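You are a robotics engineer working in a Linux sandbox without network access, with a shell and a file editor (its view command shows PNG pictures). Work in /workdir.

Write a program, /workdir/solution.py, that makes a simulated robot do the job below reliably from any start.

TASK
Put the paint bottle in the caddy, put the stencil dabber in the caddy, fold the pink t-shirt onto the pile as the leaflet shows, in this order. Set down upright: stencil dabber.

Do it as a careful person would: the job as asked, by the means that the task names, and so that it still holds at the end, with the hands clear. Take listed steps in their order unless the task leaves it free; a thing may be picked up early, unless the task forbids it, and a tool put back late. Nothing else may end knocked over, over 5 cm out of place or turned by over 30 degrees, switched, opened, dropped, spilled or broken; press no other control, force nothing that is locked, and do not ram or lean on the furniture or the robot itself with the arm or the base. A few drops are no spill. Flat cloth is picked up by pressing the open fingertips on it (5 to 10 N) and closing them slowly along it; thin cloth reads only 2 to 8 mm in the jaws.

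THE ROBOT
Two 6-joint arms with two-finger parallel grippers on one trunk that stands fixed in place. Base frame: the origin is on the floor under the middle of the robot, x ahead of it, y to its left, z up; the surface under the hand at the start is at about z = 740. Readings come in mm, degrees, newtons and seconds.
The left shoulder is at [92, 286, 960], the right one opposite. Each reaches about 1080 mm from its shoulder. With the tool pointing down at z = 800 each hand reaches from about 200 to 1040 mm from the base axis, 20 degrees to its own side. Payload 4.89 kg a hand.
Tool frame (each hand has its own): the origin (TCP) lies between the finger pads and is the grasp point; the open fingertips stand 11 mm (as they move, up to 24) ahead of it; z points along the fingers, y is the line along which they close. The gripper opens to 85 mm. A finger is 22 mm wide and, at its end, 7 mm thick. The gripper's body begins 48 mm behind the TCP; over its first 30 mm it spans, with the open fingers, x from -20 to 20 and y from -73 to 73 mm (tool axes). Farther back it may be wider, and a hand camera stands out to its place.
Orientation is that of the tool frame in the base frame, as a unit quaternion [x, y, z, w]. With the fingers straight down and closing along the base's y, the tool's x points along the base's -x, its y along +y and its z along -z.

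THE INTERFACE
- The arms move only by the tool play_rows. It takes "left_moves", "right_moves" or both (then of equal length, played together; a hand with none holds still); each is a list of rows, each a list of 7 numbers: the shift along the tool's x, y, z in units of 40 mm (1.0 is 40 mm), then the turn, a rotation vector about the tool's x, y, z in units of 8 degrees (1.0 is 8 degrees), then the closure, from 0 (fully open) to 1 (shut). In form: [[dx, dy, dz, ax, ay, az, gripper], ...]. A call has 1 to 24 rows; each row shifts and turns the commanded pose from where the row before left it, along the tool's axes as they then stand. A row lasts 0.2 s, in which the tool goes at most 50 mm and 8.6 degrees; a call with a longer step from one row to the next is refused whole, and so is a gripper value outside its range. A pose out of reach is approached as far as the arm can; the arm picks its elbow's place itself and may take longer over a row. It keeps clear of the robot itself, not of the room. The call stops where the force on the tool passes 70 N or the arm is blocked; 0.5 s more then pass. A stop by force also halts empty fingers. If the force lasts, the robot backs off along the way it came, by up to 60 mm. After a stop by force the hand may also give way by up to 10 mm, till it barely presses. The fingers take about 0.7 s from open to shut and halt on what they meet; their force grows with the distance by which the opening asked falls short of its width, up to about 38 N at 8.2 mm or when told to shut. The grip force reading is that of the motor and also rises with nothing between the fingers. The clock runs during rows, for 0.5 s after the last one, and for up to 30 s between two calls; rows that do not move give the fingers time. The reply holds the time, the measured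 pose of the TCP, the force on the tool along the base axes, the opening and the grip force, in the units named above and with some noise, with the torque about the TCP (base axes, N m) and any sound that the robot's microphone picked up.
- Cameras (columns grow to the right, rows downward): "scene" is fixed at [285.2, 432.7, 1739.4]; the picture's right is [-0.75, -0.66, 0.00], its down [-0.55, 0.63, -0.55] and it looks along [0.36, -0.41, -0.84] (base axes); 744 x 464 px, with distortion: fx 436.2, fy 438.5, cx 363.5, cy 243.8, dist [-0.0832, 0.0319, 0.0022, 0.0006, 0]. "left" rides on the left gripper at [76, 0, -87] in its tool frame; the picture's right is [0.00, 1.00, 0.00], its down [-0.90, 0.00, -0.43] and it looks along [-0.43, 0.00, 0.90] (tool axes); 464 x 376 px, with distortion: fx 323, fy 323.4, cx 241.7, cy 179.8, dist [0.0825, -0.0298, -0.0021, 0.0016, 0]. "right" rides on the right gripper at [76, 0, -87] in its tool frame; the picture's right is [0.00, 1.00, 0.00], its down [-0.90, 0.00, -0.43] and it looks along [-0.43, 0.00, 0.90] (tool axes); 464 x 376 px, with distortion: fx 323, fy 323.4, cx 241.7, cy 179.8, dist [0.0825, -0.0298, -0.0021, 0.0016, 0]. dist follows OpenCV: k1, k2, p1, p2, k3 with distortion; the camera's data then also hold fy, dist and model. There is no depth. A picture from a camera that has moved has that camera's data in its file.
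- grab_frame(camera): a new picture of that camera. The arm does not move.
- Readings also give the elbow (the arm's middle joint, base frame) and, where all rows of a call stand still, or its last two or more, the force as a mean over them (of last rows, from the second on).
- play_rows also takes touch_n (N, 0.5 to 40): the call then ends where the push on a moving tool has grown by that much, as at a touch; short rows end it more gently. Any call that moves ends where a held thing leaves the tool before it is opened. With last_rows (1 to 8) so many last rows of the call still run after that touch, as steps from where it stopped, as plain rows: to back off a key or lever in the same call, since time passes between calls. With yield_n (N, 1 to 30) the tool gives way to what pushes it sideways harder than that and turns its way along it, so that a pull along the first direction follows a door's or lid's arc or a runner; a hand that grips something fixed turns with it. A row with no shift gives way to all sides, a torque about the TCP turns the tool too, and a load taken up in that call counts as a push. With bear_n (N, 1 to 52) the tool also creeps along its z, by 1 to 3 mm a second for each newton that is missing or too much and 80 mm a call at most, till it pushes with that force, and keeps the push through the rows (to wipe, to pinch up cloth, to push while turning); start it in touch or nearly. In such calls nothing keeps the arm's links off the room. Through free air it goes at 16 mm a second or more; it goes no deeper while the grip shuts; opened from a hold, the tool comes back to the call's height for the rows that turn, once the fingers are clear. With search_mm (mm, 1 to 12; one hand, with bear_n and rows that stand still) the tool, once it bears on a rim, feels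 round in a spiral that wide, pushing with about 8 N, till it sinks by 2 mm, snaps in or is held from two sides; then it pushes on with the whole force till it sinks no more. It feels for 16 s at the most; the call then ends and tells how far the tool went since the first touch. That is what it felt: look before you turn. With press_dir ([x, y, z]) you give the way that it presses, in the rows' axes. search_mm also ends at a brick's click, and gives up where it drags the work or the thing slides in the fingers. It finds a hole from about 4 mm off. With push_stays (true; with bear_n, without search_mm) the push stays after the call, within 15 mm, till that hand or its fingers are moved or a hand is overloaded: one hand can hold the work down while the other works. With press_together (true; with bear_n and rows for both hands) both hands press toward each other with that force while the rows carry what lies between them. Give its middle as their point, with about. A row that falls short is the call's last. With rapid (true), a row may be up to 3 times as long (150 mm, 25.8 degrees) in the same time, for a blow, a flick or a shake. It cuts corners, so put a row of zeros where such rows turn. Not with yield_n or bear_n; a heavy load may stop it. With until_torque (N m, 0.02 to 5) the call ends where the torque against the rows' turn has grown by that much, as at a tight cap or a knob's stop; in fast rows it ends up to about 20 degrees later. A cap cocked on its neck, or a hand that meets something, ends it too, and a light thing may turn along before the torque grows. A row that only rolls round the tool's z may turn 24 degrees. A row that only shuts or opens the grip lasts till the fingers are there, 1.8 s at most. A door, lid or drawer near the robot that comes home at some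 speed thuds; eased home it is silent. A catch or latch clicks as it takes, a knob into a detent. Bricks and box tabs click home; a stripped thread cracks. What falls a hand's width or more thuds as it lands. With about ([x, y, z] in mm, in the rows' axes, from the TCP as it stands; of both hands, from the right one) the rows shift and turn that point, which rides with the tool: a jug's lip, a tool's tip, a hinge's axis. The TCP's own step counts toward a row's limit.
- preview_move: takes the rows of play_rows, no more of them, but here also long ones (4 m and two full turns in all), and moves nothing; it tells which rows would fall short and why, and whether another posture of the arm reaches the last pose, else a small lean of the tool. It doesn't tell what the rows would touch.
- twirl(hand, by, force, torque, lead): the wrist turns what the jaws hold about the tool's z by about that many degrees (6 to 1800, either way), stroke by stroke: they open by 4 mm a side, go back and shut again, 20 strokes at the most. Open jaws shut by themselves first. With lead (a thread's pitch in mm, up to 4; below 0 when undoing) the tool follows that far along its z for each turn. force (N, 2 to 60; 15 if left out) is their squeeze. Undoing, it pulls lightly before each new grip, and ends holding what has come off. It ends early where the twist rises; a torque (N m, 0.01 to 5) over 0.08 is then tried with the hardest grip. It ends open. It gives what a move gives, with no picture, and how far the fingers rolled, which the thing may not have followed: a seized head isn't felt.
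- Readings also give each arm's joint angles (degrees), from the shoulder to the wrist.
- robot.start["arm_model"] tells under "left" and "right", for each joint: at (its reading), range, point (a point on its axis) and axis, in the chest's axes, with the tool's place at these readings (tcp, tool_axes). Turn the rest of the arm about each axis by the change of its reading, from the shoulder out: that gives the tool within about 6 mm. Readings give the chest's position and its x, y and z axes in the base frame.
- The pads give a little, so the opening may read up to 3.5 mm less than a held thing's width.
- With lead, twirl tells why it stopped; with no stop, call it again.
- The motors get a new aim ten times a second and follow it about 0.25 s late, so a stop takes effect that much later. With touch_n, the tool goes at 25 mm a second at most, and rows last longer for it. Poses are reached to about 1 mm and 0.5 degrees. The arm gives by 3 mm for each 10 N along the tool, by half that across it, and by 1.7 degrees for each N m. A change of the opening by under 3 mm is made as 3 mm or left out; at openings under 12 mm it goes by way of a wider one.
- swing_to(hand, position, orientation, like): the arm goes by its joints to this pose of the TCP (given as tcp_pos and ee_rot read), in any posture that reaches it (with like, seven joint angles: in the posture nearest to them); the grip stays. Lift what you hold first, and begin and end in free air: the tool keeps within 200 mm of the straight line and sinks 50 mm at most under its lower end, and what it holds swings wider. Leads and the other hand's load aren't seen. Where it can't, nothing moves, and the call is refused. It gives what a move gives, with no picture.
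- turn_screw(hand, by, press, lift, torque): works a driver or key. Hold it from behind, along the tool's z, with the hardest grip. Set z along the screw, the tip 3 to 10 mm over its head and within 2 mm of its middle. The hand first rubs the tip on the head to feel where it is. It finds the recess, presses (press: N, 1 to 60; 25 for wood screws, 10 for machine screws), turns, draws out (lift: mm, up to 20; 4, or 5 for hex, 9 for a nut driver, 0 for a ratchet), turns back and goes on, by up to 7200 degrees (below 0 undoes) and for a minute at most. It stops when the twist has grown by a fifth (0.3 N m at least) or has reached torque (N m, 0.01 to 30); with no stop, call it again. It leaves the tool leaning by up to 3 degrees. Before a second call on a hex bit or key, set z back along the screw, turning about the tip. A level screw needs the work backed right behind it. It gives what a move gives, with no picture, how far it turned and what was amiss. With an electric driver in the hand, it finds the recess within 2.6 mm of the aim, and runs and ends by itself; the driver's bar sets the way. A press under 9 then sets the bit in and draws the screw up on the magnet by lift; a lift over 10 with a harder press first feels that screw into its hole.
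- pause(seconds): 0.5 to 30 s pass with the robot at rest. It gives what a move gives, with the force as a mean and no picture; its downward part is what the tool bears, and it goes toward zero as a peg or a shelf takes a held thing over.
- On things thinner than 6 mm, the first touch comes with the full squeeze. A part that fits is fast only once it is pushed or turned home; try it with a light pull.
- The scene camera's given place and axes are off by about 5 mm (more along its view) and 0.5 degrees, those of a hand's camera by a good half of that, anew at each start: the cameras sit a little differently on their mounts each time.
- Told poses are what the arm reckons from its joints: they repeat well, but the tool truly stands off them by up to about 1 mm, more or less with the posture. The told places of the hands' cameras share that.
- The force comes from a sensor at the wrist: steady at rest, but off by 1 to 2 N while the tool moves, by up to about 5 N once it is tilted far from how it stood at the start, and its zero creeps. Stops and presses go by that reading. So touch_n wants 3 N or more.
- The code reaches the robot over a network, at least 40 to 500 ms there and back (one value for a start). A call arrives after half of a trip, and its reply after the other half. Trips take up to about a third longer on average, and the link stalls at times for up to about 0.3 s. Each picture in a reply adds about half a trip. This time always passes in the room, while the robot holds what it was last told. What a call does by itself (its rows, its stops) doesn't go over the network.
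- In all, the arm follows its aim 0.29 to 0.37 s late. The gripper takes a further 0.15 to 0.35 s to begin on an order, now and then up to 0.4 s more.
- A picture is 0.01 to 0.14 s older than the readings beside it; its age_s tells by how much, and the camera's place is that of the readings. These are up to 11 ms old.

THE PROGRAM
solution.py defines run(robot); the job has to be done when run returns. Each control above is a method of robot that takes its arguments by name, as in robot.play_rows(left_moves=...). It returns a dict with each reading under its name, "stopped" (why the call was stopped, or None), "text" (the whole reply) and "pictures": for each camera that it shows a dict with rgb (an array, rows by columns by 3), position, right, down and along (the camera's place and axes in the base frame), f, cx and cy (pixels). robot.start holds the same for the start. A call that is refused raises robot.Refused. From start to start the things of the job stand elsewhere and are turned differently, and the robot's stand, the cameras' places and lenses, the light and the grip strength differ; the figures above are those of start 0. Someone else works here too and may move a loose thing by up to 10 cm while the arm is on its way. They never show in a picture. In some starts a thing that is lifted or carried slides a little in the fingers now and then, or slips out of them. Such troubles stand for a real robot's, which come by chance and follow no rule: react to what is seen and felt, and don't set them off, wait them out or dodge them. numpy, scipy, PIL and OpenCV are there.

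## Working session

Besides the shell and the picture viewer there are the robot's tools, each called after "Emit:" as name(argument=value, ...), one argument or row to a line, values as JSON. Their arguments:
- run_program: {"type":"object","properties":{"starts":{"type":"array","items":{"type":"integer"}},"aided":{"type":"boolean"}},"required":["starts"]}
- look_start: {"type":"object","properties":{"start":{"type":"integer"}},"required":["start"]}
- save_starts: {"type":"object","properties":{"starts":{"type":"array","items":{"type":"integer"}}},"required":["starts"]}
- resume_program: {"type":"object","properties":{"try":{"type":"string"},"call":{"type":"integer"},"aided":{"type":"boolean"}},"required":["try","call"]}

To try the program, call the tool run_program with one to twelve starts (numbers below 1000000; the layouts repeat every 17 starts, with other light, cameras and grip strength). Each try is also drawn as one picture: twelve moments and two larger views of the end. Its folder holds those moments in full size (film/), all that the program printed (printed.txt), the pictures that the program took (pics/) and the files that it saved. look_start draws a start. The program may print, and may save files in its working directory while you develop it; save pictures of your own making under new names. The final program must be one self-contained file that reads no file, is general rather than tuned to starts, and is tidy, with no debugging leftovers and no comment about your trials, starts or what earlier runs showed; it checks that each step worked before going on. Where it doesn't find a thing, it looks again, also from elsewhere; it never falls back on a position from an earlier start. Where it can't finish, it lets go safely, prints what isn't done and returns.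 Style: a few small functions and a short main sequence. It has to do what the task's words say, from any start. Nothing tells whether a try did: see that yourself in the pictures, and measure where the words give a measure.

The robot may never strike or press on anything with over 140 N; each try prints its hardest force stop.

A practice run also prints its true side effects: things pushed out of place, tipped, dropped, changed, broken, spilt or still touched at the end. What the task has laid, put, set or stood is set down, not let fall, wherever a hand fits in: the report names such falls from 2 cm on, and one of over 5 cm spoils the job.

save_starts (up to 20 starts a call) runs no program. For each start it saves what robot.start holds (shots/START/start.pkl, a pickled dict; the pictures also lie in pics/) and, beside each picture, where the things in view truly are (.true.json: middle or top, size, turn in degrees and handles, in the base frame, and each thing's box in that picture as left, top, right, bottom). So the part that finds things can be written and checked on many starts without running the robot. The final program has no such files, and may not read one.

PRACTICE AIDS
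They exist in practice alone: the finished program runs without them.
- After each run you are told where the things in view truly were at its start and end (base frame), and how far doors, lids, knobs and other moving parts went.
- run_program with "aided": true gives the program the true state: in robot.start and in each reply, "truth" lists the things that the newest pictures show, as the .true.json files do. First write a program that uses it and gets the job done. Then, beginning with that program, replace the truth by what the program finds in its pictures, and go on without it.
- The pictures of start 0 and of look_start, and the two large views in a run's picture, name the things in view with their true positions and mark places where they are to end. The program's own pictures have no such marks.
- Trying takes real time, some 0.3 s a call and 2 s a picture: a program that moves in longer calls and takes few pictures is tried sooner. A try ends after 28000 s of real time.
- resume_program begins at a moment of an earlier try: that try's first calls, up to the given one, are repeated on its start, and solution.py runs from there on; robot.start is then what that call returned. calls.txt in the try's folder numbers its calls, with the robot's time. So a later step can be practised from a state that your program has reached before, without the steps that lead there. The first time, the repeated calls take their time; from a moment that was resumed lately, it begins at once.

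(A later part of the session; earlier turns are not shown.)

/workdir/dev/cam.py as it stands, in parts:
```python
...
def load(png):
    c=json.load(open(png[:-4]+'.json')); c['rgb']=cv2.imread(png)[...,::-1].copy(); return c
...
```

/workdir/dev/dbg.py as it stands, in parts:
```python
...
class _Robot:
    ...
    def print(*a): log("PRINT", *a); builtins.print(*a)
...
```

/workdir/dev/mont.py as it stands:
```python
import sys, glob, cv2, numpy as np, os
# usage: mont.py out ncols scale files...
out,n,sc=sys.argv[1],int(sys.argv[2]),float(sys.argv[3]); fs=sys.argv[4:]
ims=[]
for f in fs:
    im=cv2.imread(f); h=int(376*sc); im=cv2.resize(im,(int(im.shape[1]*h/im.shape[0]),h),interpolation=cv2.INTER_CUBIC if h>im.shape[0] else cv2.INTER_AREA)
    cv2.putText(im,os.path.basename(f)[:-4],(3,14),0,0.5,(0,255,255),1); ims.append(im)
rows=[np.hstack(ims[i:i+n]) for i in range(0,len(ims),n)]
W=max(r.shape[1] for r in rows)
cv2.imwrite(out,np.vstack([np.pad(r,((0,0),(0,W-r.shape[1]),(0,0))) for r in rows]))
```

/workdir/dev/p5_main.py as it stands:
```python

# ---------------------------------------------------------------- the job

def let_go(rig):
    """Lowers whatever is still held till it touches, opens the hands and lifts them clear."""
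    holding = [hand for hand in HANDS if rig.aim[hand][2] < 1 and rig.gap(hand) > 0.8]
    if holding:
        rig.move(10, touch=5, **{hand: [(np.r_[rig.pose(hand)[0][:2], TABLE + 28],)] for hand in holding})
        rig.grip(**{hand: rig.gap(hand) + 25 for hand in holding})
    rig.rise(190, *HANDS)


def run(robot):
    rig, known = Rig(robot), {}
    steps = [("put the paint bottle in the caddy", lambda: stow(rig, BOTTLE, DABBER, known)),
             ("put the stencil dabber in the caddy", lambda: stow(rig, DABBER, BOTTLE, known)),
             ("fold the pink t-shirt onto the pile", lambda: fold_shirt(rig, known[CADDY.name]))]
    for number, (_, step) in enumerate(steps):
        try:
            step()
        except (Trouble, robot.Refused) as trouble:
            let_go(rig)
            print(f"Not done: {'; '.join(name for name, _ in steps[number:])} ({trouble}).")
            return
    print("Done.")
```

```bash
cd /workdir/dev; cat p4_fold.py
```

```text
# ---------------------------------------------------------------- the shirt

def mirrored(half):
    half = np.array(half, float)
    return np.vstack([half, half[-2::-1] * [1, -1]])


# Outlines as (u, v): the spread shirt from the middle of its hem, a folded one from its middle.
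SHIRT = mirrored([(0, 167), (263, 167), (249, 206), (338, 261), (409, 140), (440, 66), (451, 54), (438, 28), (435, 0)])
FOLDED = mirrored([(-107, 70), (-99, 82), (-56, 86), (82, 90), (89, 88), (98, 59), (109, 48), (100, 25), (98, 0)])
PINCHES = {"left": (34, 155), "right": (337, 248)}  # the hem's corner and the sleeve's tip
PINCH_GAP, HOVER = 30.0, 16.0
RELEASES = {"left": 41.0, "right": -31.0}  # the v at which each pinch is let go
HALF_WIDTH = {"left": 84.0, "right": 89.5}  # where the crease is to lie; the narrower hem stays hidden under the shoulders
RELEASE_HEIGHT = {"left": 12.0, "right": 18.0}
HEM_OVERHANG, FOLD_OVERHANG = 23.0, 32.0
FOLDED_LENGTH, HEM_REACH = 223.0, 188.0  # from the fold to the collar's points, and to the fingers that lay the hem
PILE_TOP = 42.0
Site = namedtuple("Site", "edge obstacles")  # the frame of the table's edge, and points round the things near the shirt
WORK_Y = (-130.0, -100.0)  # where both arms reach the shirt best


def shirt_views(rig, shirt):
    rig.park("left")
    return [look(rig, "right", shirt(u), 440, shirt.yaw, tilt) for u, tilt in ((100, 10), (420, 22))]


def calibrate(rig, views, shirt):
    """Finds how the right camera sits on its mount from views of the spread shirt. Returns the shirt's frame."""
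    rims = [view.rim("pink")[::4] for view in views]
    spread = np.array([3, 3, 3, 0.3, 0.3, 0.3])

    def misfit(x):
        for view in views:
            view.mount(x[3:])
        points = np.vstack([view.points(rim, 3) for view, rim in zip(views, rims) if len(rim)])
        return np.r_[np.sqrt(np.log1p((distances(Frame(x, x[2]).local(points), SHIRT) / 3) ** 2)), 1.5 * x[3:] / spread]

    best = least_squares(misfit, np.r_[shirt.origin[:2], shirt.yaw, np.zeros(6)], x_scale=np.r_[3, 3, 0.3, spread], max_nfev=25).x
    rig.trim["right"] = best[3:]
    for view in views:
        view.mount(best[3:])
    return Frame(best, best[2])


def find_shirt(rig):
    """The frame of the spread shirt."""
    rig.park("left")
    for place in ((760, -180), (700, -420), (700, 40), (950, -180)):
        points = outline([look(rig, "right", place, 480, tilt=14)], "pink", 3)
        if len(points) < 200:
            continue
        shirt, _ = fit_outline(points, SHIRT, Frame(points.mean(0) - [200, 0, 0]), (80, 30, 8))
        views = [look(rig, "right", shirt(190, -60), 400, 90, 4), *shirt_views(rig, shirt), look(rig, "right", shirt(190, 60), 400, -90, 4)]
        shirt, share = fit_outline(outline(views, "pink", 3), SHIRT, shirt)
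        if share > 0.5:
            return calibrate(rig, views, shirt)
    raise Trouble("the spread shirt was not found")


def find_edge(rig, shirt):
    """A frame on the table's near edge before the shirt, headed across the table."""
    for before in (20, 130):
        view = look(rig, "right", shirt(-before), 400, shirt.yaw, 4)
        wood, floor = morph(view.masks["wood"], cv2.MORPH_OPEN, 3), morph(view.masks["floor"], cv2.MORPH_OPEN, 9)
        rim = np.argwhere(wood & ~morph(wood, cv2.MORPH_ERODE, 3) & morph(floor, cv2.MORPH_DILATE, 7))[:, ::-1]
        if len(rim) < 60:
            continue
        u, v = shirt.local(view.points(rim, 0)).T
        lines = [(slope, at) for slope in np.arange(-0.2, 0.2, 0.005) for at in np.arange(-200, 40, 2)]
        slope, at = max(lines, key=lambda line: np.count_nonzero(np.abs(u - line[0] * v - line[1]) < 2))
        near = np.abs(u - slope * v - at) < 4
        if near.sum() > 60 and np.ptp(v[near]) > 150:
            slope, at = np.polyfit(v[near], u[near], 1)
            return Frame(shirt(at), shirt.yaw - np.degrees(np.arctan(slope)))
    raise Trouble("the table's edge was not found")


def border(frame, u, v):
    """Points all round a rectangle with these half sides."""
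    return np.array([frame(*place) for t in np.linspace(-1, 1, 11) for k in (1, -1) for place in ((t * u, k * v), (k * u, t * v))])


def overhang(hem, edge):
    return -edge.local(hem)[0]


def fingertips(place, axes, gap=None):
    """The waypoint that brings the lowest corner of the fingertips to a place."""
    return on_tips(place + 11 * np.clip(axes[2, 0] * 10, -1, 1) * axes[:, 0], axes, gap)


def press(rig, ways, depth):
    """Follows ways that end with the fingertips hovering over the cloth, then presses on it with about 7 N."""
    rig.rise(150, *ways)
    rig.must("the shirt", **ways)
    idle = {hand: rig.push(hand) for hand in ways}
    rig.must("the shirt", 7, **{hand: [(way[-1][0] - (HOVER + depth) * UP,)] for hand, way in ways.items()})
    deeper = {hand: np.clip(0.3 * (7 - rig.push(hand) + idle[hand]), -2, 2) for hand in ways}
    if max(np.abs(list(deeper.values()))) > 0.6:
        rig.move(**{hand: [(rig.aim[hand][0] - deeper[hand] * UP,)] for hand in ways})


def slide(rig, cloth, goal, spots, depth):
    """Presses on the cloth at each hand's spot (u, v) and slides it to the goal."""
    tools = {hand: reaching(hand, [cloth(*spot, 130), goal(*spot, 30)], cloth.yaw) for hand, spot in spots.items()}
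    press(rig, {hand: [fingertips(cloth(*spot, z), tools[hand], SHUT) for z in (130, HOVER)] for hand, spot in spots.items()}, depth)
    ends = {hand: rig.aim[hand][0] + goal(*spot) - cloth(*spot) for hand, spot in spots.items()}
    rig.move(12, **{hand: [(end, turn(UP, goal.yaw - cloth.yaw) @ tools[hand]), (), (end + 26 * UP,)] for hand, end in ends.items()})
    rig.rise(190, *HANDS)


def clear_goal(cloth, shift, yaw, polygon, obstacles):
    """The cloth's frame after this shift and turn, or after as much of it as the obstacles leave room for."""
    way = [Frame(cloth() + k * shift, cloth.yaw + k * (yaw - cloth.yaw)) for k in np.linspace(0, 1, 13)]
    room = np.array([-max(cv2.pointPolygonTest(np.float32(polygon), point, True) for point in frame.local(obstacles)) for frame in way])
    return way[np.argmin(np.r_[room > min(20, room[0] - 8), False]) - 1]


def arrange(rig, cloth, see, depth, site, wanted):
    """Slides the cloth square before the robot, with its near end so far over the edge. Returns its frame and outline."""
    edge, obstacles = site
    for _ in range(6):
        cloth, polygon = see(rig, cloth)
        hang, v = overhang(cloth(), edge), polygon[0, 1] - 13
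        aside = clear_goal(cloth, (np.clip(cloth()[1], *WORK_Y) - cloth()[1]) * edge.axes[:, 1], edge.yaw, polygon, obstacles)
        near = clear_goal(cloth, (hang - wanted) * edge.axes[:, 0], edge.yaw + np.clip(cloth.yaw - edge.yaw, -1, 1), polygon, obstacles)
        if polygon[:, 0].max() > 300 and (abs(cloth.local(aside())[1]) > 22 or abs(aside.yaw - cloth.yaw) > 2.5):
            v *= np.sign(cloth.local(aside(180))[1])
            goal, spots = aside, {"left": (max(hang, 4) + 24, v), "right": (320, v)}
        elif not -7 < cloth.local(near())[0] < 10:
            u = wanted + 26 if hang < wanted else min(polygon[:, 0].max() - 80, 230)
            goal, spots = near, {"left": (u, v), "right": (u, -v)}
        else:
            return cloth, polygon
        slide(rig, cloth, goal, spots, depth)
        cloth = goal
    raise Trouble("the shirt would not slide to the table's edge")


def pat(rig, cloth, height, gap, **spots):
    """Presses the cloth down to this height at each hand's spots (u, v), so that its creases set."""
    def dabs(hand, spot, heights):
        axes = reaching(hand, [cloth(*spot, height + 56)], cloth.yaw)
        return [fingertips(cloth(*spot, height + z), axes, gap) for z in heights]

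    rig.rise(150, *spots)
    rig.must("the creases", **{hand: dabs(hand, places[0], (110, 56)) for hand, places in spots.items()})
    rig.must("the creases", **{hand: [point for spot in places for point in dabs(hand, spot, (56, 10, 0, 0, 46, 56))]
                               for hand, places in spots.items()})
    rig.rise(190, *spots)


def fold_arc(hand, shirt, side, release, least):
    """The way of one hand from its pinch over the crease to its release, leaning as little as its reach allows."""
    u, start = PINCHES[hand]
    for lean in range(least, 46, 3):
        swivel, way = 0.8 * np.clip(heading(shirt(u, side * start) - SHOULDER[hand]) - shirt.yaw, -lean, lean), []
        for k in (1 - np.cos(np.linspace(0, np.pi, 15))) / 2:
            height = 2 + 0.72 * (start - HALF_WIDTH[hand]) * max(np.sin(np.pi * k), 0) ** 0.9 + k * (RELEASE_HEIGHT[hand] - 2)
            place = shirt(u, side * (start + k * (release - start)), height)
            way.append(fingertips(place, tool(shirt.yaw + swivel * (1 - 2 * k), lean)))
        if all(in_reach(hand, *point[:2]) for point in way):
            break
    return way


def plan_side(rig, shirt, side, widen):
    """Each hand's way in and its arc. To the right side they come in low, and the left hand leans to pass under the right arm."""
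    for lean in (0, 24, 33, 42):
        arcs = {hand: fold_arc(hand, shirt, side, RELEASES[hand] + 2 * widen[hand], lean * (hand == "left")) for hand in HANDS}
        ways = {hand: [fingertips(shirt(u, side * v + aside * (side < 0), z), arcs[hand][0][1], PINCH_GAP)
                       for aside, z in ((150, 130), (60, 60), (0, HOVER + 12), (0, HOVER))] for hand, (u, v) in PINCHES.items()}
        if rig.reaches(**{hand: ways[hand] + [(point[0] + 20 * UP, point[1]) for point in arcs[hand][2::2]] for hand in HANDS}):
            break
    return ways, arcs


def pinching(rig):
    return all(0.8 < rig.gap(hand) < 15 for hand in HANDS)


def try_side(rig, shirt, side, widen):
    """Pinches the hem's corner and the sleeve's tip and lays them in. If one is lost, the other is laid back."""
    ways, arcs = plan_side(rig, shirt, side, widen)
    press(rig, ways, 1.5)
    rig.grip(left=SHUT, right=SHUT)
    laid = pinching(rig) and rig.move(**{hand: arc[1:] for hand, arc in arcs.items()}) and pinching(rig)
    if not laid:
        reached = np.argmin([np.linalg.norm(point[0] - rig.pose("right")[0]) for point in arcs["right"]])
        rig.move(**{hand: [(point[0] + 5 * UP, point[1]) for point in arc[reached::-1]] for hand, arc in arcs.items()})
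    onward = shirt.axes[:, 1] * side * (-1 if laid else 1)
    rig.move(6, **{hand: [(rig.aim[hand][0] + 10 * onward + 2 * UP, None, 26), (), ()] for hand in HANDS})
    rig.move(20, **{hand: [(rig.aim[hand][0] + 8 * onward + 30 * UP,)] for hand in HANDS})
    rig.move(**{hand: way[:1] for hand, way in ways.items()})
    return laid


def see_shirt(rig, guess, folded=()):
    """The shirt's frame, fitted to what is not folded yet, and its whole outline in that frame."""
    points = outline(shirt_views(rig, guess), "pink", 5 if folded else 3)
    spread = np.all([side * guess.local(points)[:, 1] < 65 for side in (0, *folded)], axis=0)
    if spread.sum() < 150:
        raise Trouble("the shirt is no longer in sight")
    shirt, _ = fit_outline(points[spread], SHIRT, guess, (12, 3) if folded else (60, 12, 3))
    return shirt, shirt.local(points)


def extents(points, side):
    """How far the outline stands out to one side at the hem, the waist and the sleeves."""
    return np.array([np.percentile(np.r_[0, side * points[np.abs(points[:, 0] - u) < 40, 1]], 80) for u in (60, 200, 340)])


def fold_side(rig, shirt, side, widen, folded):
    """Folds one side and its sleeve in. Returns the shirt's frame and the place of the crease."""
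    for _ in range(4):
        try_side(rig, shirt, side, widen)
        shirt, points = see_shirt(rig, shirt, (*folded, side))
        if extents(points, side).max() < 125:
            return shirt, extents(points, side)
        shirt, points = see_shirt(rig, shirt, folded)
    raise Trouble("a side of the shirt would not fold in")


def see_spread(rig, guess):
    return see_shirt(rig, guess)[0], SHIRT


def see_folded(views, guess, height):
    """The frame at the middle of the near end of the folded cloth, and the rectangle round it."""
    points = outline(views, "pink", height)
    if len(points) < 150:
        raise Trouble("the shirt is no longer in sight")
    box, length, width = bounding_box(points, guess.yaw)
    return Frame(box(-length / 2), box.yaw), mirrored([(0, width / 2), (length, width / 2), (length, 0)])


def see_strip(rig, guess):
    return see_folded(shirt_views(rig, guess), guess, 6)


def see_packet(rig, guess):
    rig.park("left")
    return see_folded([look(rig, "right", guess(140), 400, guess.yaw, 8)], guess, 14)


def press_sides(rig, guess, site):
    """Sets both long creases and flattens the sleeves' tips."""
    strip, polygon = arrange(rig, guess, see_strip, 0, site, 0)
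    left, right = ([(u, side * (polygon[0, 1] - 15 + u / 64)) for u in np.linspace(70, 385, 10)] for side in (1, -1))
    pat(rig, strip, 2, SHUT, left=left[:6], right=right[:6])
    rig.park("left")
    pat(rig, strip, 3, SHUT, right=right[6:] + [(340, -50), (345, 0), (345, 36)] + left[:5:-1])
    return strip


def scoop(place, axes, gap):
    """The waypoint that brings the tip of the lower finger to a place."""
    upward = axes[:, 1] * np.sign(axes[2, 1])
    return on_tips(place + gap / 2 * upward + 13 * (gap / OPEN) ** 2.5 * axes[:, 2], axes, gap)


def edge_tools(brink, spots, pitch, splay):
    turns = {"right": (splay, 0), "left": (np.clip(splay - 20, -25, -10), 180)}
    return {hand: edge_tool(brink, pitch, *turns[hand]) for hand in spots}


def take_end(rig, brink, spots, hang):
    """Takes the overhanging end of the cloth by its faces, at each hand's v. Returns the pitch and splay used."""
    above = {hand: [on_tips(brink(30, spots[hand] * 1.5, 170), axes, OPEN)] for hand, axes in edge_tools(brink, spots, 75, 0).items()}
    rig.rise(190, *spots)
    rig.must("the table's edge", **above)
    for pitch, splay in [(pitch, splay) for pitch in range(42, 70, 4) for splay in (3, 10, -4, -11)]:
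        tools, low = edge_tools(brink, spots, pitch, splay), max(-32, 21 - OPEN * np.cos(np.radians(pitch)))

        def ways(*steps):
            return {hand: [scoop(brink(u, spots[hand], z), tools[hand], gap) for u, z, gap in steps] for hand in spots}

        over, behind, under = (-hang - 16, 70, OPEN), (-hang - 16, low, OPEN), (-9, low, OPEN)
        closing = (-8, low / 2, 70), (-6, 3, 44), (-4, 6, 12)
        if rig.reaches(**ways(over, behind, (-hang - 28, low - 8, OPEN), (-6, low - 8, OPEN), under, *closing)):
            if rig.move(**ways(over, behind)) and rig.move(12, **ways(under)) and rig.move(5, touch=22, **ways(*closing)):
                rig.grip(**dict.fromkeys(spots, SHUT))
                return pitch, splay
            rig.move(12, **ways(behind, over))
            brink = Frame(brink(-2), brink.yaw)
    raise Trouble("the shirt's end is out of reach")


def back_off(rig, away, gap, *hands):
    """Opens the upper finger and draws the lower one out from under the cloth by this shift."""
    ways = {}
    for hand in hands:
        position, axes, _ = rig.aim[hand]
        opened = position + axes[:, 1] * np.sign(axes[:, 1] @ (36 * UP - away)) * (gap - rig.gap(hand)) / 2
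        ways[hand] = [(opened, None, gap), (), (), (opened + away,)]
    rig.move(8, **ways)
    rig.rise(190, *hands)


def fold_hem(rig, strip, site):
    """Takes the hem at the table's edge, draws the shirt near and lays the hem just short of the collar."""
    for _ in range(3):
        strip, polygon = arrange(rig, strip, see_strip, 0, site, HEM_OVERHANG)
        spots = {"left": polygon[0, 1] - 31, "right": 31 - polygon[0, 1]}
        hang = min(overhang(strip(0, v), site.edge) for v in spots.values())
        brink = Frame(strip(hang), strip.yaw)
        pitch, splay = take_end(rig, brink, spots, hang)
        if pinching(rig):
            break
        back_off(rig, brink(-36) - brink(), 40, *HANDS)
    else:
        raise Trouble("the hem could not be taken")
    return lay_hem(rig, brink, spots, pitch, splay)


def lay_hem(rig, brink, spots, pitch, splay):
    """Lifts the held hem, which draws the shirt near, and swings it taut round the fold onto the collar."""
    def ways(count, *points):
        return {hand: [on_tips(brink(u, v, z), edge_tools(brink, spots, tilt, splay)[hand]) for u, z, tilt in curve(points, count)]
                for hand, v in spots.items()}

    apex = (0, 270, 80)
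    rig.must("the lift", **ways(12, (-4, 6, pitch), (-2, 100, max(pitch, 66)), apex))
    rig.move(right=[(), ()])
    u, v = brink.local(outline([View(rig, "right")], "pink", 4)).T
    fold = np.percentile(np.r_[0, u[(np.abs(v) < 80) & (u > 190)]], 98) - FOLDED_LENGTH
    if fold < -35 or not pinching(rig):
        raise Trouble("the hem could not be lifted")
    for last in range(140, 85, -5):
        arc = [(15, 215, 88), (70, 172, 108), (128, 134, 125), (168, 76, 135), (HEM_REACH, 21, 140)]
        laying = ways(22, apex, *[(fold + u, z, min(tilt, last)) for u, z, tilt in arc])
        if rig.reaches(**{hand: way[3::3] + [(way[-1][0] + brink.axes @ [40, 0, 20],)] for hand, way in laying.items()}):
            break
    rig.must("the collar", **laying)
    back_off(rig, brink(36) - brink(), 30, *HANDS)
    return Frame(brink(fold), brink.yaw)


def press_fold(rig, guess):
    """Sets the crease across the shirt, and those at the hem's corners."""
    packet, polygon = see_packet(rig, guess)
    v = polygon[0, 1] - 24
    pat(rig, packet, 5, 24, left=[(12, v), (12, v - 16)], right=[(12, 16 - v), (12, -v)])
    pat(rig, packet, 3, SHUT, left=[(u, v + 9) for u in (150, 175, 200)], right=[(u, -v - 9) for u in (150, 175, 200)])
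    return packet


def find_pile(rig, last=None):
    """The frame of the pile's top shirt, headed toward its collar."""
    for place in ([last.origin] if last else []) + [(720, -560), (720, -780), (560, -520), (900, -560), (720, -340)]:
        points = outline([look(rig, "right", place, 450, tilt=6)], "green", PILE_TOP - 8)
        if len(points) > 100:
            pile = bounding_box(points, 0)[0]
            points = outline([look(rig, "right", pile(20), 360, pile.yaw, 4)], "green", PILE_TOP - 8)
        if len(points) > 300:
            pile, share = fit_outline(points, FOLDED, bounding_box(points, 0)[0], (8, 3))
            if share > 0.6:
                return pile
    raise Trouble("the pile was not found")


def turn_over(rig, packet, site, pile):
    """Takes the folded shirt by its fold and turns it over onto the pile. Returns the pile's frame."""
    for _ in range(3):
        packet, polygon = arrange(rig, packet, see_packet, -4, site, FOLD_OVERHANG)
        pile, hang = find_pile(rig, pile), overhang(packet(), site.edge)
        brink = Frame(packet(hang), packet.yaw)
        pitch, splay = take_end(rig, brink, {"right": 0}, hang)
        if 2.5 < rig.gap("right") < 20:
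            break
        back_off(rig, brink(-36) - brink(), 50, "right")
    else:
        raise Trouble("the folded shirt could not be taken")
    lay_on_pile(rig, brink, pile, pitch, splay, hang + 2 - polygon[:, 0].max() / 2)
    return pile


def glide(rig, position, axes):
    """Takes the right hand to a pose without a jerk, so that what hangs from it does not swing."""
    start, first, _ = rig.aim["right"]
    spin = Rotation.from_matrix(axes @ first.T).as_rotvec()
    rig.must("the pile", right=[(start + k * (position - start), Rotation.from_rotvec(k * spin).as_matrix() @ first)
                                for k, _ in curve([(0, 0), (1, 0)], 22)])


def lay_on_pile(rig, brink, pile, pitch, splay, end):
    """Lets the held shirt hang, turns it round and draws it over the pile till the fingers are at this u."""
    def way(frame, count, roll, *points):
        return [on_tips(frame(u, 0, z), edge_tool(frame, tilt, -splay if roll else splay, roll)) for u, z, tilt in curve(points, count)]

    rig.must("the lift", right=way(brink, 20, 0, (-4, 6, pitch), (25, 110, max(pitch, 65)), (90, 215, 85), (120, 275, 90)))
    top = next((tilt for tilt in range(85, 40, -5) if in_reach("right", *way(pile, 1, 180, (0, 0, 0), (160, 275, tilt))[0][:2])), 40)
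    behind = way(pile, 1, 180, (0, 0, 0), (160, 275, top))[0]
    glide(rig, (rig.aim["right"][0] + behind[0]) / 2 + 12 * UP, tool())
    glide(rig, *behind[:2])
    for last in range(40, 80, 5):
        laying = way(pile, 22, 180, (160, 275, top), (152, 220, top), (70, 207, max(last, min(top, 75))), (0, 167, max(last, 62)),
                     (-47, 107, max(last, 50)), (end + 18, 72, last + 4), (end, 57, last))
        if rig.reaches(right=laying + [(laying[-1][0] + pile(-36, 0, 26) - pile(),)]):
            break
    rig.must("the pile", right=laying)
    rig.move(4, right=[(laying[-1][0] + 12 * pile.axes[:, 0],), ()])  # straightens the fold, whose corners trail
    back_off(rig, pile(-36, 0, 26) - pile(), 26, "right")


def smooth(rig, pile):
    """Pats the laid shirt flat."""
    rows = (55, 15, -25, -62, -96)
    pat(rig, pile, PILE_TOP + 4, 30, right=[(u, 0) for u in rows[1:4]] + [(u, 56) for u in rows[::-1]] + [(u, -56) for u in rows])


def check_on_pile(rig, pile):
    points = outline([look(rig, "right", pile(20), 380, pile.yaw, 4)], "pink", PILE_TOP + 16)
    if len(points) < 200:
        raise Trouble("the shirt is not on the pile")
    off = np.abs(np.r_[np.percentile(pile.local(points), [1, 99], axis=0)] - [[-110, -90], [110, 90]]).max()
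    if off > 20:
        raise Trouble(f"the shirt lies {off:.0f} mm off the pile's edges")


def fold_shirt(rig, caddy):
    shirt = find_shirt(rig)
    edge, pile = find_edge(rig, shirt), find_pile(rig)
    site = Site(edge, np.vstack([border(caddy, 70, 45), border(pile, 115, 95)]))
    shirt, _ = arrange(rig, shirt, see_spread, 1.5, site, 0)
    shirt, crease = fold_side(rig, shirt, -1, dict.fromkeys(HANDS, 0), ())
    widen = {hand: np.clip(0.6 * (HALF_WIDTH[hand] - at), -8, 8) for hand, at in zip(HANDS, crease[::2])}
    shirt, _ = fold_side(rig, shirt, 1, widen, (-1,))
    packet = fold_hem(rig, press_sides(rig, shirt, site), site)
    pile = turn_over(rig, press_fold(rig, packet), site, pile)
    smooth(rig, pile)
    check_on_pile(rig, pile)
```

```bash
cd /workdir/dev; cat dbg.py; cat v8.py; cat H; cat S; cat build.py; ls ../runs | tail -30; ls ../runs/044_start3; ls ../runs/*/r*.png | tail -20
```

```text
# ======== dev wrapper
import time, pickle, builtins
_t0 = time.time(); _truth = {}; _views = []; _n = [0]
def log(*a):
    open("log.txt", "a").write(" ".join(str(np.round(x, 1).tolist()) if isinstance(x, (np.ndarray, float, np.floating)) else str(x) for x in a) + "\n")
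def _wrap(name, after=None, before=None):
    f = globals()[name]
    def g(*a, **k):
        if before: before(*a, **k)
        r = f(*a, **k)
        if after: after(r, *a, **k)
        return r
    globals()[name] = g
class _Robot:
    def __init__(s, r): s.r = r; s.start = r.start; s.Refused = r.Refused; s.n = 0
    def __getattr__(s, name):
        def call(**k):
            r = getattr(s.r, name)(**k)
            if name != "preview_move" or 1: s.n += 1
            for t in r.get("truth", []):
                if "centre" in t and (t["name"] not in _truth or "green" not in t["name"] or t["centre"][2] > 765): _truth[t["name"]] = t
            if name == "grab_frame": s.pic = r["pictures"][k["camera"]]
            if name == "play_rows" and (r["stopped"] or "short" in r["text"]) and "as much as was asked" not in r["text"]:
                log("  !! call", s.n, r["stopped"], [l for l in r["text"].splitlines() if not l.startswith(("clock", "left_", "right_", "chest")) and "joints allow" not in l], np.round(r["left_tcp_pos"]).tolist(), np.round(r["right_tcp_pos"]).tolist())
            return r
        return call
_vi = View.__init__
def _init(s, rig, hand):
    _vi(s, rig, hand); s.rgb = rig.robot.pic["rgb"]; _views.append(s)
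    if SAVE: _store.append(dict(rig.robot.pic, pose=rig.pose(hand), gap=rig.gap(hand), truth=list(_truth.values()), trim=rig.trim[hand], hand=hand, tag=_tag[0])); pickle.dump(_store, open("store.pkl", "wb"))
View.__init__ = _init
_store = []; _tag = [""]; SAVE = True
def state(rig, tag):
    r = rig.reply; _tag[0] = tag
    log(f"[{tag}] c{rig.robot.n} t={r['clock']:.0f} real={time.time()-_t0:.0f}", *[f"| {h[0]} {np.round(r[h+'_tcp_pos']).astype(int).tolist()} F={r[h+'_contact_force'][2]} gap={r[h+'_finger_gap']}" for h in HANDS])
def own(F):
    t = _truth.get("pink t-shirt")
    return "" if not t else f"own {[[int(round(x)) for x in (np.array(c) - F.origin) @ F.axes] for c in t['own_corners'] + [t['neck']]]} top {t['top_z'] - TABLE:.0f}"
def keep(name, views, F, z, box, marks=()):
    U, V = np.meshgrid(np.arange(box[1], box[0], -1.), np.arange(box[3], box[2], -1.), indexing="ij")
    P = F.origin + np.dstack([U, V, np.full_like(U, z)]) @ F.axes.T
    out = np.zeros(U.shape + (3,), np.uint8); best = np.full(U.shape, 1e9)
    for v in views:
        q = (P - v.eye) @ v.axes; x, y = q[..., 0] / q[..., 2], q[..., 1] / q[..., 2]; r2 = x * x + y * y; k = v.distortion
        gg = 1 + k[0] * r2 + k[1] * r2 * r2
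        px = (v.lens[0, 0] * (x * gg + 2 * k[2] * x * y + k[3] * (r2 + 2 * x * x)) + v.lens[0, 2]).astype(np.float32)
        py = (v.lens[1, 1] * (y * gg + k[2] * (r2 + 2 * y * y) + 2 * k[3] * x * y) + v.lens[1, 2]).astype(np.float32)
        d = np.where(cv2.remap((~v.hidden).astype(np.uint8), px, py, 0) > 0, np.linalg.norm(q, axis=-1), 1e9)
        im = cv2.remap(v.rgb, px, py, cv2.INTER_CUBIC); out[d < best] = im[d < best]; best = np.minimum(best, d)
    for poly in marks:
        cv2.polylines(out, [np.array([(box[3] - b, box[1] - a) for a, b in poly]).round().astype(np.int32)], True, (0, 255, 255), 1)
    _n[0] += 1; cv2.imwrite(f"{name}{_n[0]:02d}.png", out[..., ::-1])
def _box(a, b, w): return [(a, w), (b, w), (b, -w), (a, -w)]
def _err(n, F): return np.round(F.origin[:2] - _truth[n]["centre"][:2], 1) if n in _truth else ""
_wrap("find", lambda r, rig, th, *a: log("  find", th.name, r.frame.origin[:2], r.upright, round(r.score, 2), "err", _err(th.name, r.frame)))
_wrap("pick", lambda r, rig, th, place, lean: state(rig, f"pick {th.name} {r} lean {lean}"))
_wrap("free_spot", lambda r, rig: log("  spot", r.origin[:2], r.yaw))
_wrap("take_lying", lambda r, rig, th, ly, al, lean: (state(rig, f"take_lying {th.name} {al} {lean} -> {r}"), log("   lying", ly.origin[:2], ly.yaw, _truth.get(th.name))))
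_wrap("set_down", lambda r, rig, *a: state(rig, "set_down"))
_wrap("stow", lambda r, rig, th, *a: state(rig, "stowed"))
_wrap("find_shirt", lambda r, rig: (state(rig, "find_shirt"), log("  frame", r.origin[:2], r.yaw, "trim", np.round(rig.trim["right"], 2).tolist(), own(r))))
_wrap("find_edge", lambda r, rig, s: log("  edge", r.origin[:2], r.yaw))
_wrap("press", lambda r, rig, *a: state(rig, "press"))
_wrap("slide", lambda r, rig, c, g, *a: log("  slide by", c.local(g()), g.yaw - c.yaw, "to", g.origin[:2]))
_wrap("fold_arc", lambda r, h, s, side, rel, least: log("  arc", h, "release", rel, "lean", np.degrees(np.arccos(min(1, -r[0][1][2, 2])))))
_wrap("try_side", lambda r, rig, s, side, w: state(rig, f"side {side}  {r}"))
def _shirt(r, rig, guess, folded=()):
    log("  shirt", r[0].origin[:2], r[0].yaw, "ext", extents(r[1], 1), extents(r[1], -1), own(r[0]))
    keep("s", _views[-2:], r[0], 5, (-40, 470, -150, 280), [_box(0, 451, 90)])
_wrap("see_shirt", _shirt)
def _cloth(r, views, guess, h):
    log("  cloth", r[0].origin[:2], r[0].yaw, "size", r[1][1, 0], 2 * r[1][0, 1], own(r[0]))
    if len(views) > 1: keep("t", views, r[0], h, (-40, 470, -120, 120), [_box(0, 451, 90)])
    else: keep("p", views, r[0], h, (-40, 260, -130, 130), [_box(0, 220, 90)])
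_wrap("see_folded", _cloth)
_wrap("back_off", before=lambda rig, f, g, *h: (state(rig, "back_off"), log("  tilt", np.degrees(np.arcsin(min(1, -rig.aim[h[0]][1][2, 2]))))))
_wrap("pat", lambda r, rig, *a, **k: state(rig, "pat"))
RELIEF = False
_pinching = pinching
def pinching(rig):
    log("  gaps", rig.gap("left"), rig.gap("right"), "F", rig.push("left"), rig.push("right")); return _pinching(rig)
_wrap("take_end", lambda r, rig, b, s, hang: state(rig, f"take_end {r} hang {hang:.0f}"))
_wrap("fold_hem", lambda r, rig, *a: state(rig, "hem"))
_wrap("find_pile", lambda r, rig, *a: log("  pile", r.origin[:2], r.yaw, "err", _err("folded green t-shirt", r), _truth.get("folded green t-shirt", {}).get("yaw")))
def _end(rig, pile):
    v = look(rig, "right", pile(20), 380, pile.yaw, 4); p = outline([v], "pink", PILE_TOP + 16); b, l, w = bounding_box(p, pile.yaw)
    state(rig, "end"); log("  RESULT centre", pile.local(b.origin), "yaw", b.yaw - pile.yaw, "size", l, w, "range", np.percentile(pile.local(p), [1, 99], axis=0).T, own(pile))
    keep("e", [v], pile, PILE_TOP + 16, (-150, 150, -130, 130), [_box(-110, 110, 90)])
_wrap("turn_over", lambda r, rig, *a: (state(rig, "turned"), _end(rig, r)))
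_wrap("smooth", lambda r, rig, pile: RELIEF and relief(rig, pile, 0, 42))
_wrap("check_on_pile", before=_end)
_run = run
def run(robot):
    global print
    def print(*a): log("PRINT", *a); builtins.print(*a)
    r = _Robot(robot)
    try:
        variant(r) if "variant" in globals() else _run(r)
    except Exception:
        import traceback; log(traceback.format_exc()); builtins.print("CRASH")

def _ortho(v, P):
    q = (P - v.eye) @ v.axes; x, y = q[..., 0] / q[..., 2], q[..., 1] / q[..., 2]; r2 = x * x + y * y; k = v.distortion
    gg = 1 + k[0] * r2 + k[1] * r2 * r2
    px = (v.lens[0, 0] * (x * gg + 2 * k[2] * x * y + k[3] * (r2 + 2 * x * x)) + v.lens[0, 2]).astype(np.float32)
    py = (v.lens[1, 1] * (y * gg + k[2] * (r2 + 2 * y * y) + 2 * k[3] * x * y) + v.lens[1, 2]).astype(np.float32)
    return px, py
def relief(rig, F, u, z0=0, name="r"):
    """height map of the area round F(u); saves picture + npy"""
    vs = []
    for du, dv in ((0, -55), (0, 55), (-45, 0), (45, 0)):
        axes = tool(F.yaw, 4 - 25.5); eye = F(u + 25 + du, dv, z0 + 300)
        for back in range(0, 200, 10):
            a = tool(F.yaw, 4 - 25.5 + np.degrees(np.arctan(back / 290))); pos = eye - back * F.axes[:, 0] - a @ [76, 0, -87]
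            if in_reach("right", pos, a): break
        rig.travel("right", pos, a); vs.append(View(rig, "right"))
    U, V = np.meshgrid(np.arange(u + 135, u - 135, -1.), np.arange(120, -120, -1.), indexing="ij")
    G = []
    for v in vs:
        g = np.log(v.rgb.astype(np.float32).mean(-1) + 5); G.append(cv2.GaussianBlur(g, (0, 0), 0.9) - cv2.GaussianBlur(g, (0, 0), 6))
    zs = np.arange(z0 - 6, z0 + 56, 1.); S = []; bl = lambda a: cv2.GaussianBlur(a, (0, 0), 5)
    for z in zs:
        P = F.origin + np.dstack([U, V, np.full_like(U, z)]) @ F.axes.T; I, M = [], []
        for v, g in zip(vs, G):
            px, py = _ortho(v, P); i = cv2.remap(g, px, py, cv2.INTER_LINEAR); I.append(i / np.sqrt(cv2.GaussianBlur(i * i, (0, 0), 3) + 2e-5)); M.append(cv2.remap((~morph(v.hidden, cv2.MORPH_DILATE, 9)).astype(np.float32), px, py, 0))
        num = sum(bl(I[a] * I[b] * M[a] * M[b]) for a in range(4) for b in range(a)); den = sum(bl(M[a] * M[b]) for a in range(4) for b in range(a))
        S.append(num / (den + 0.2))
    H = cv2.medianBlur((zs[np.argmax(S, 0)] - z0).astype(np.float32), 5)
    P = F.origin + np.dstack([U, V, cv2.GaussianBlur(H, (0, 0), 2) + z0]) @ F.axes.T
    rgb = cv2.remap(vs[2].rgb, *_ortho(vs[2], P), cv2.INTER_CUBIC)
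    col = cv2.applyColorMap(np.clip(H / 45 * 255, 0, 255).astype(np.uint8), cv2.COLORMAP_TURBO)
    for r in range(25, 270, 44):
        for c in range(40, 210, 32): cv2.putText(col, f"{H[r, c]:.0f}", (c - 8, r + 4), 0, 0.38, (0, 0, 0), 1, cv2.LINE_AA)
    _n[0] += 1; cv2.imwrite(f"{name}{_n[0]:02d}.png", np.hstack([rgb[..., ::-1], col])); np.save(f"{name}{_n[0]:02d}.npy", H)
    log("  relief", _n[0], own(F))

def resumed(r):
    rig = Rig(r); rig.aim = {h: (*rig.pose(h), rig.gap(h) if rig.gap(h) > 12 else 0.0) for h in HANDS}
    return rig
def snap(rig, cams=("scene", "left", "right")):
    _n[0] += 1
    for c in cams: cv2.imwrite(f"f{_n[0]:02d}{c[0]}.png", rig.robot.grab_frame(camera=c)["pictures"][c]["rgb"][..., ::-1])
_must = Rig.must; _pile = [None]; _brink = [None]
_wrap("find_pile", lambda r, rig, *a: _pile.__setitem__(0, r))
_wrap("lay_on_pile", before=lambda rig, b, *a: _brink.__setitem__(0, b))
_g = [0]
def must(s, what, step=48.0, **ways):
    _must(s, what, step, **ways)
    if what == "the lift" and "left" not in ways: log("    H lift", own(_brink[0]))
    if what == "the pile":
        _g[0] += 1
        if _g[0] == 2: log("    H spun", own(_pile[0]))
Rig.must = must
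#!/usr/bin/env python3
import sys,glob,re,ast,cv2,numpy as np
ims=[]
for d in sorted(glob.glob(f'/workdir/runs/{sys.argv[1]}_start*'),key=lambda d:int(d.split('start')[-1])):
    L=open(d+'/log.txt').read().splitlines(); s=d.split('start')[-1]; o=[]
    for l in L:
        if 'H pats' in l: o.append('pats'+l[-1])
        elif l.startswith('    H') and len(sys.argv)>2:
            c=ast.literal_eval(re.search(r'own (.*) top',l)[1]); o.append(f"{l.split()[1]} {c[0]}{c[1]} n{c[4][0]}".replace(' ',''))
        if '!!' in l or 'Not done' in l or 'Error' in l: o.append(l[:130])
    r=[l for l in L if 'RESULT' in l]
    if r:
        c=ast.literal_eval(re.search(r'own (.*) top',r[-1])[1])
        o.append('\n      '+re.sub(r'\.\d','',r[-1].split(' own')[0][9:]).replace(', ',',')+f' hem {c[0]}{c[1]} '.replace(', ',',')+r[-1][-6:])
    print(s,*o)
    e=sorted(glob.glob(d+'/e[0-9]*.png'))
    if e:
        im=cv2.imread(e[-1]); cv2.putText(im,s,(3,16),0,0.6,(0,255,255),2); ims.append(im)
while len(ims)%6: ims.append(ims[0]*0)
cv2.imwrite('/tmp/m.png',np.vstack([np.hstack(ims[k:k+6]) for k in range(0,len(ims),6)]))
#!/bin/bash
# S run : short summary + relief montage
r=$1
for d in /workdir/runs/${r}_start*; do echo "== ${d##*start}"; grep -e "!!" -e RESULT -e "take_end" -e "side.*False" -e "pick.*False" -e Error -e "Not done" $d/log.txt | sed -e 's/, /,/g' -e 's/ t=[0-9]* real=[0-9]*//' -e 's/out of reach,approached as far as the arm can//g' -e 's/ | l.*gap=\(.*\) | r.*gap=/ gaps \1 /' | cut -c1-220; grep "  cloth" $d/log.txt | tail -1 | sed 's/, /,/g'; done
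python3 /workdir/dev/mont.py /tmp/m.png 4 ${2:-0.8} $(ls /workdir/runs/${r}_start*/r[0-9]*.png)
import sys
s="".join(open('/workdir/dev/'+n).read() for n in ('p1_core.py','p2_see.py','p3_stow.py','p4_fold.py','p5_main.py'))
for n in sys.argv[1:]: s+="\n"+open('/workdir/dev/'+n).read()
compile(s,'solution.py','exec'); open('/workdir/solution.py','w').write(s); print(len(s.splitlines()),'lines')
038_start6
038_start7
038_start8
038_start9
039_start3
040_start3
041_start1
041_start11
041_start12
041_start13
041_start15
041_start2
041_start3
041_start5
041_start6
041_start7
041_start8
041_start9
042_start6
043_start6
044_start1
044_start11
044_start13
044_start15
044_start3
044_start5
044_start6
044_start7
044_start8
044_start9
calls.txt
e12.png
e13.png
film
film.png
log.txt
p09.png
p10.png
p11.png
pics
printed.txt
s01.png
s02.png
s03.png
s04.png
s05.png
solution.py
store.pkl
t06.png
t07.png
t08.png
../runs/037_start16/r12.png
../runs/037_start3/r13.png
../runs/037_start5/r14.png
../runs/037_start7/r13.png
../runs/037_start9/r12.png
../runs/039_start3/r06.png
../runs/039_start3/r07.png
../runs/040_start3/r04.png
../runs/041_start1/r12.png
../runs/041_start11/r12.png
../runs/041_start12/r14.png
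../runs/041_start13/r13.png
../runs/041_start15/r14.png
../runs/041_start2/r13.png
../runs/041_start3/r13.png
../runs/041_start5/r14.png
../runs/041_start6/r12.png
../runs/041_start7/r12.png
../runs/041_start8/r13.png
../runs/041_start9/r12.png
```

```bash
cd /workdir; python3 dev/mont.py /tmp/m.png 3 1.0 runs/041_start{2,3,5,7,8,9,12,13,15}/r1*.png; python3 - <<'E'
import numpy as np,glob
for f in sorted(glob.glob('/workdir/runs/041_start*/r1*.npy')):
    H=np.load(f); c=H[35:235,42:198]
    print(f.split('/')[-2], np.percentile(c,[5,25,50,75,95,99]))
E
cat runs/044_start3/printed.txt | head -20; tail -3 runs/044_start3/calls.txt; grep -c . runs/044_start3/calls.txt
```

```text
041_start1 [11. 20. 22. 25. 29. 30.]
041_start11 [15. 21. 22. 24. 25. 26.]
041_start12 [18. 20. 22. 24. 29. 32.]
041_start13 [14. 20. 23. 26. 29. 30.]
041_start15 [15. 19. 22. 25. 28. 30.]
041_start2 [16. 20. 22. 25. 28. 30.]
041_start3 [15. 20. 23. 25. 28. 35.]
041_start5 [15. 22. 24. 25. 28. 29.]
041_start6 [11. 18. 22. 25. 28. 30.]
041_start7 [15. 21. 24. 26. 29. 30.]
041_start8 [14. 22. 24. 27. 30. 31.]
041_start9 [16. 22. 25. 26. 30. 34.]
Done.
245 409.0 s grab_frame
246 410.4 s play_rows
247 410.4 s grab_frame
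247
```

View /tmp/m.png

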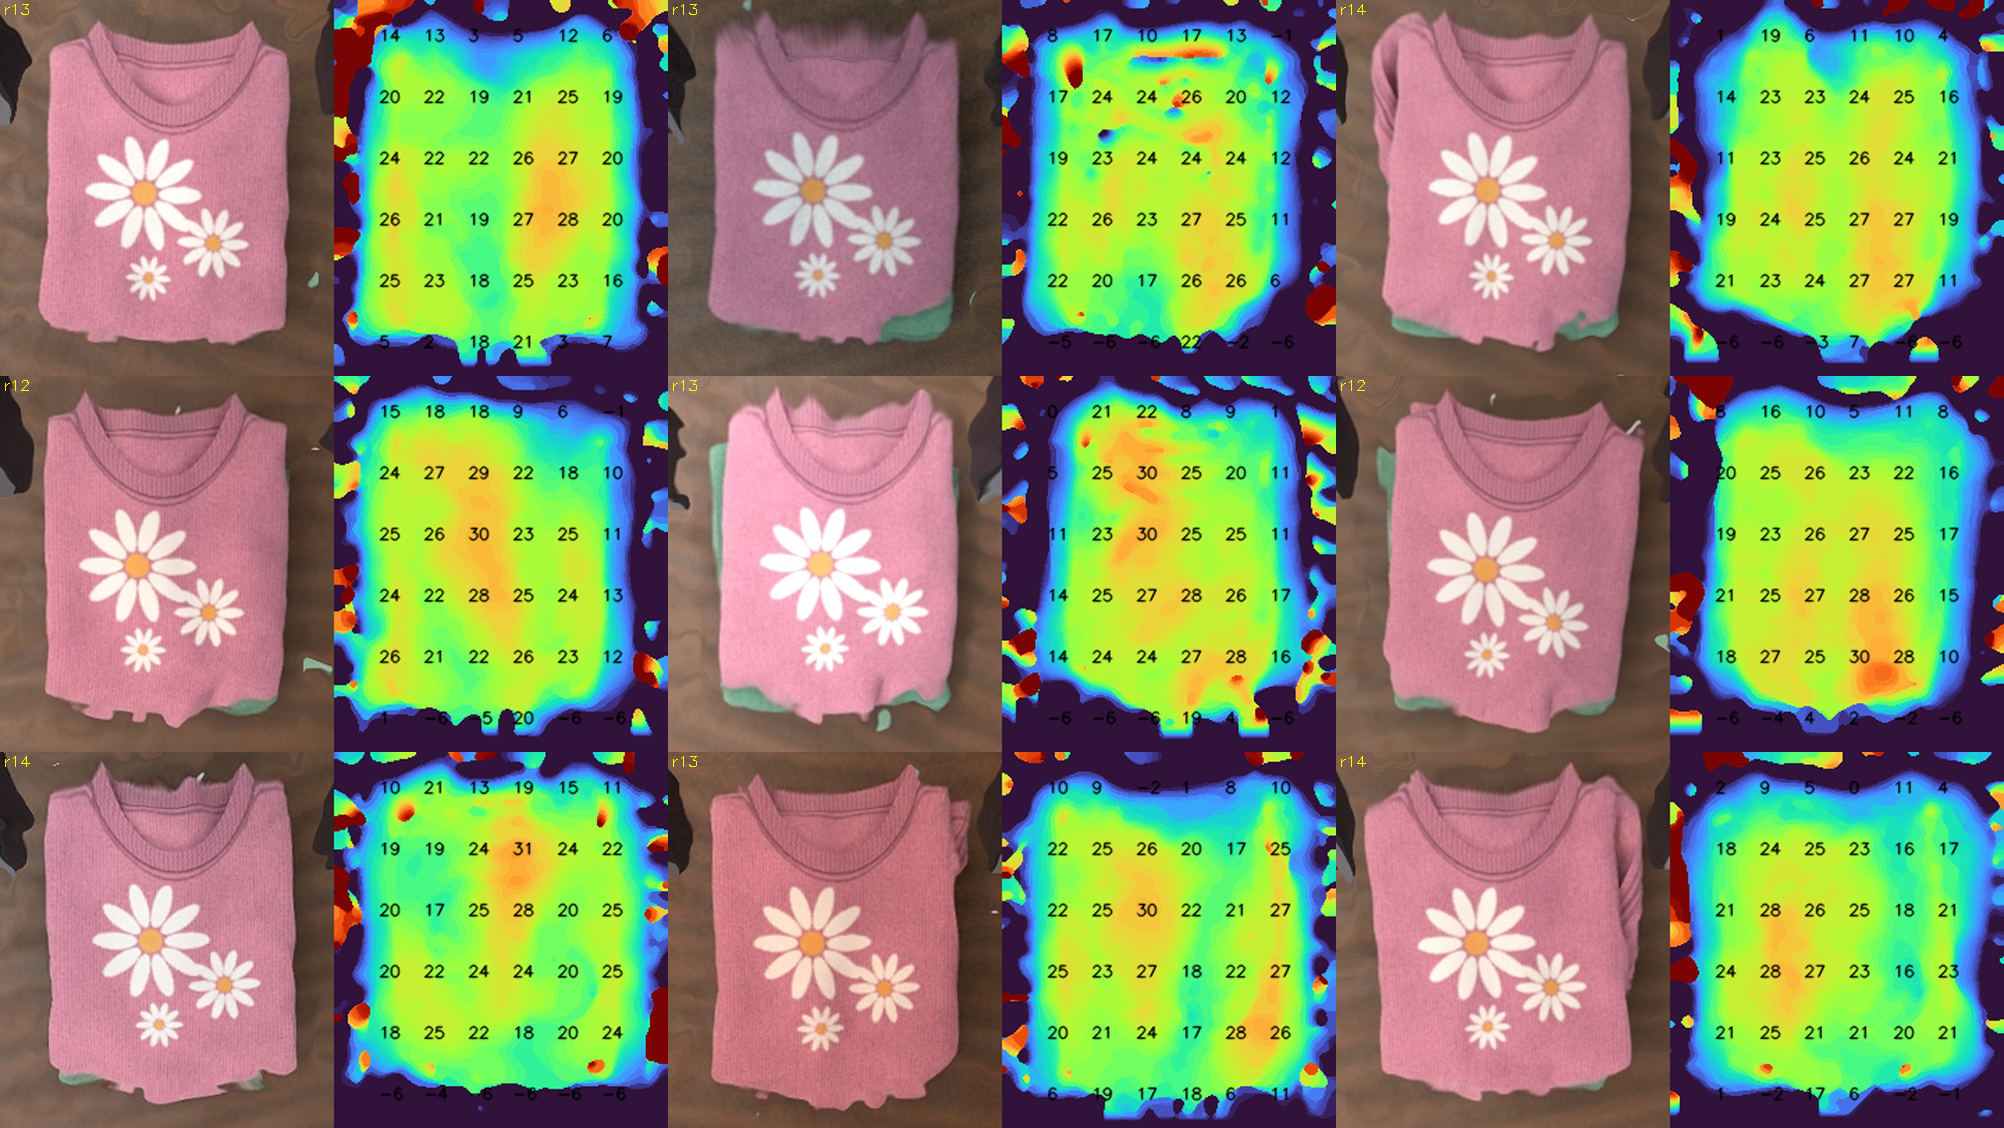

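```bash
cd /workdir; python3 dev/mont.py /tmp/m.png 5 1.45 runs/044_start{1,3,6,8,13}/e13.png runs/044_start{1,3,6,8,13}/p11.png 2>&1 || ls runs/044_start{1,3,6,8,13}/[ep]*.png; grep RESULT runs/044_start{1,3,6,8,13}/log.txt | sed 's/, /,/g' | cut -c1-260
```

```text
runs/044_start1/log.txt:  RESULT centre [-3.6,0.9] yaw -1.4 size 233.5 176.5 range [[-120.6,112.5],[-87.5,88.9]] own [[99,33,52],[107,-45,43],[15,55,51],[8,-62,55],[101,0,51]] top 82
runs/044_start1/log.txt:  RESULT centre [-6.5,0.8] yaw -1.3 size 231.7 177.9 range [[-121.9,108.9],[-89.4,89.0]] own [[97,33,51],[106,-46,43],[15,57,51],[6,-63,53],[99,-1,51]] top 72
runs/044_start3/log.txt:  RESULT centre [8.8,0.9] yaw -1.5 size 221.8 169.2 range [[-101.6,119.2],[-82.9,85.9]] own [[133,33,31],[108,-30,60],[12,60,54],[16,-59,56],[106,-3,58]] top 85
runs/044_start3/log.txt:  RESULT centre [5.9,-0.7] yaw -0.9 size 229.8 172.5 range [[-109.0,120.1],[-86.8,86.3]] own [[133,34,31],[107,-32,58],[13,61,51],[15,-63,55],[107,-4,57]] top 73
runs/044_start6/log.txt:  RESULT centre [-3.9,0.3] yaw 0.6 size 233.6 179.5 range [[-120.2,111.4],[-88.5,90.2]] own [[98,35,46],[94,-42,53],[13,53,52],[16,-58,57],[100,0,44]] top 84
runs/044_start6/log.txt:  RESULT centre [-3.4,-0.1] yaw 0.9 size 235.9 180.7 range [[-121.1,113.2],[-89.8,90.7]] own [[98,36,46],[94,-41,52],[14,53,51],[15,-59,55],[102,2,47]] top 73
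runs/044_start8/log.txt:  RESULT centre [3.1,-1.7] yaw -1.6 size 237.0 179.7 range [[-115.5,118.6],[-90.2,90.4]] own [[98,43,55],[122,-61,49],[14,61,54],[23,-57,59],[106,-13,56]] top 77
runs/044_start8/log.txt:  RESULT centre [0.9,-0.8] yaw 0.2 size 234.1 180.7 range [[-116.1,117.1],[-90.7,89.6]] own [[98,46,50],[122,-62,46],[15,61,53],[23,-59,59],[106,-8,52]] top 71
runs/044_start13/log.txt:  RESULT centre [5.5,4.8] yaw -1.2 size 230.6 176.7 range [[-110.3,119.6],[-83.1,92.7]] own [[127,48,49],[96,-31,61],[15,60,53],[18,-50,65],[107,-2,63]] top 88
runs/044_start13/log.txt:  RESULT centre [2.7,2.3] yaw -0.7 size 236.4 177.4 range [[-115.6,120.3],[-86.6,91.5]] own [[128,49,47],[93,-37,56],[16,59,52],[15,-54,59],[106,-5,63]] top 73
```

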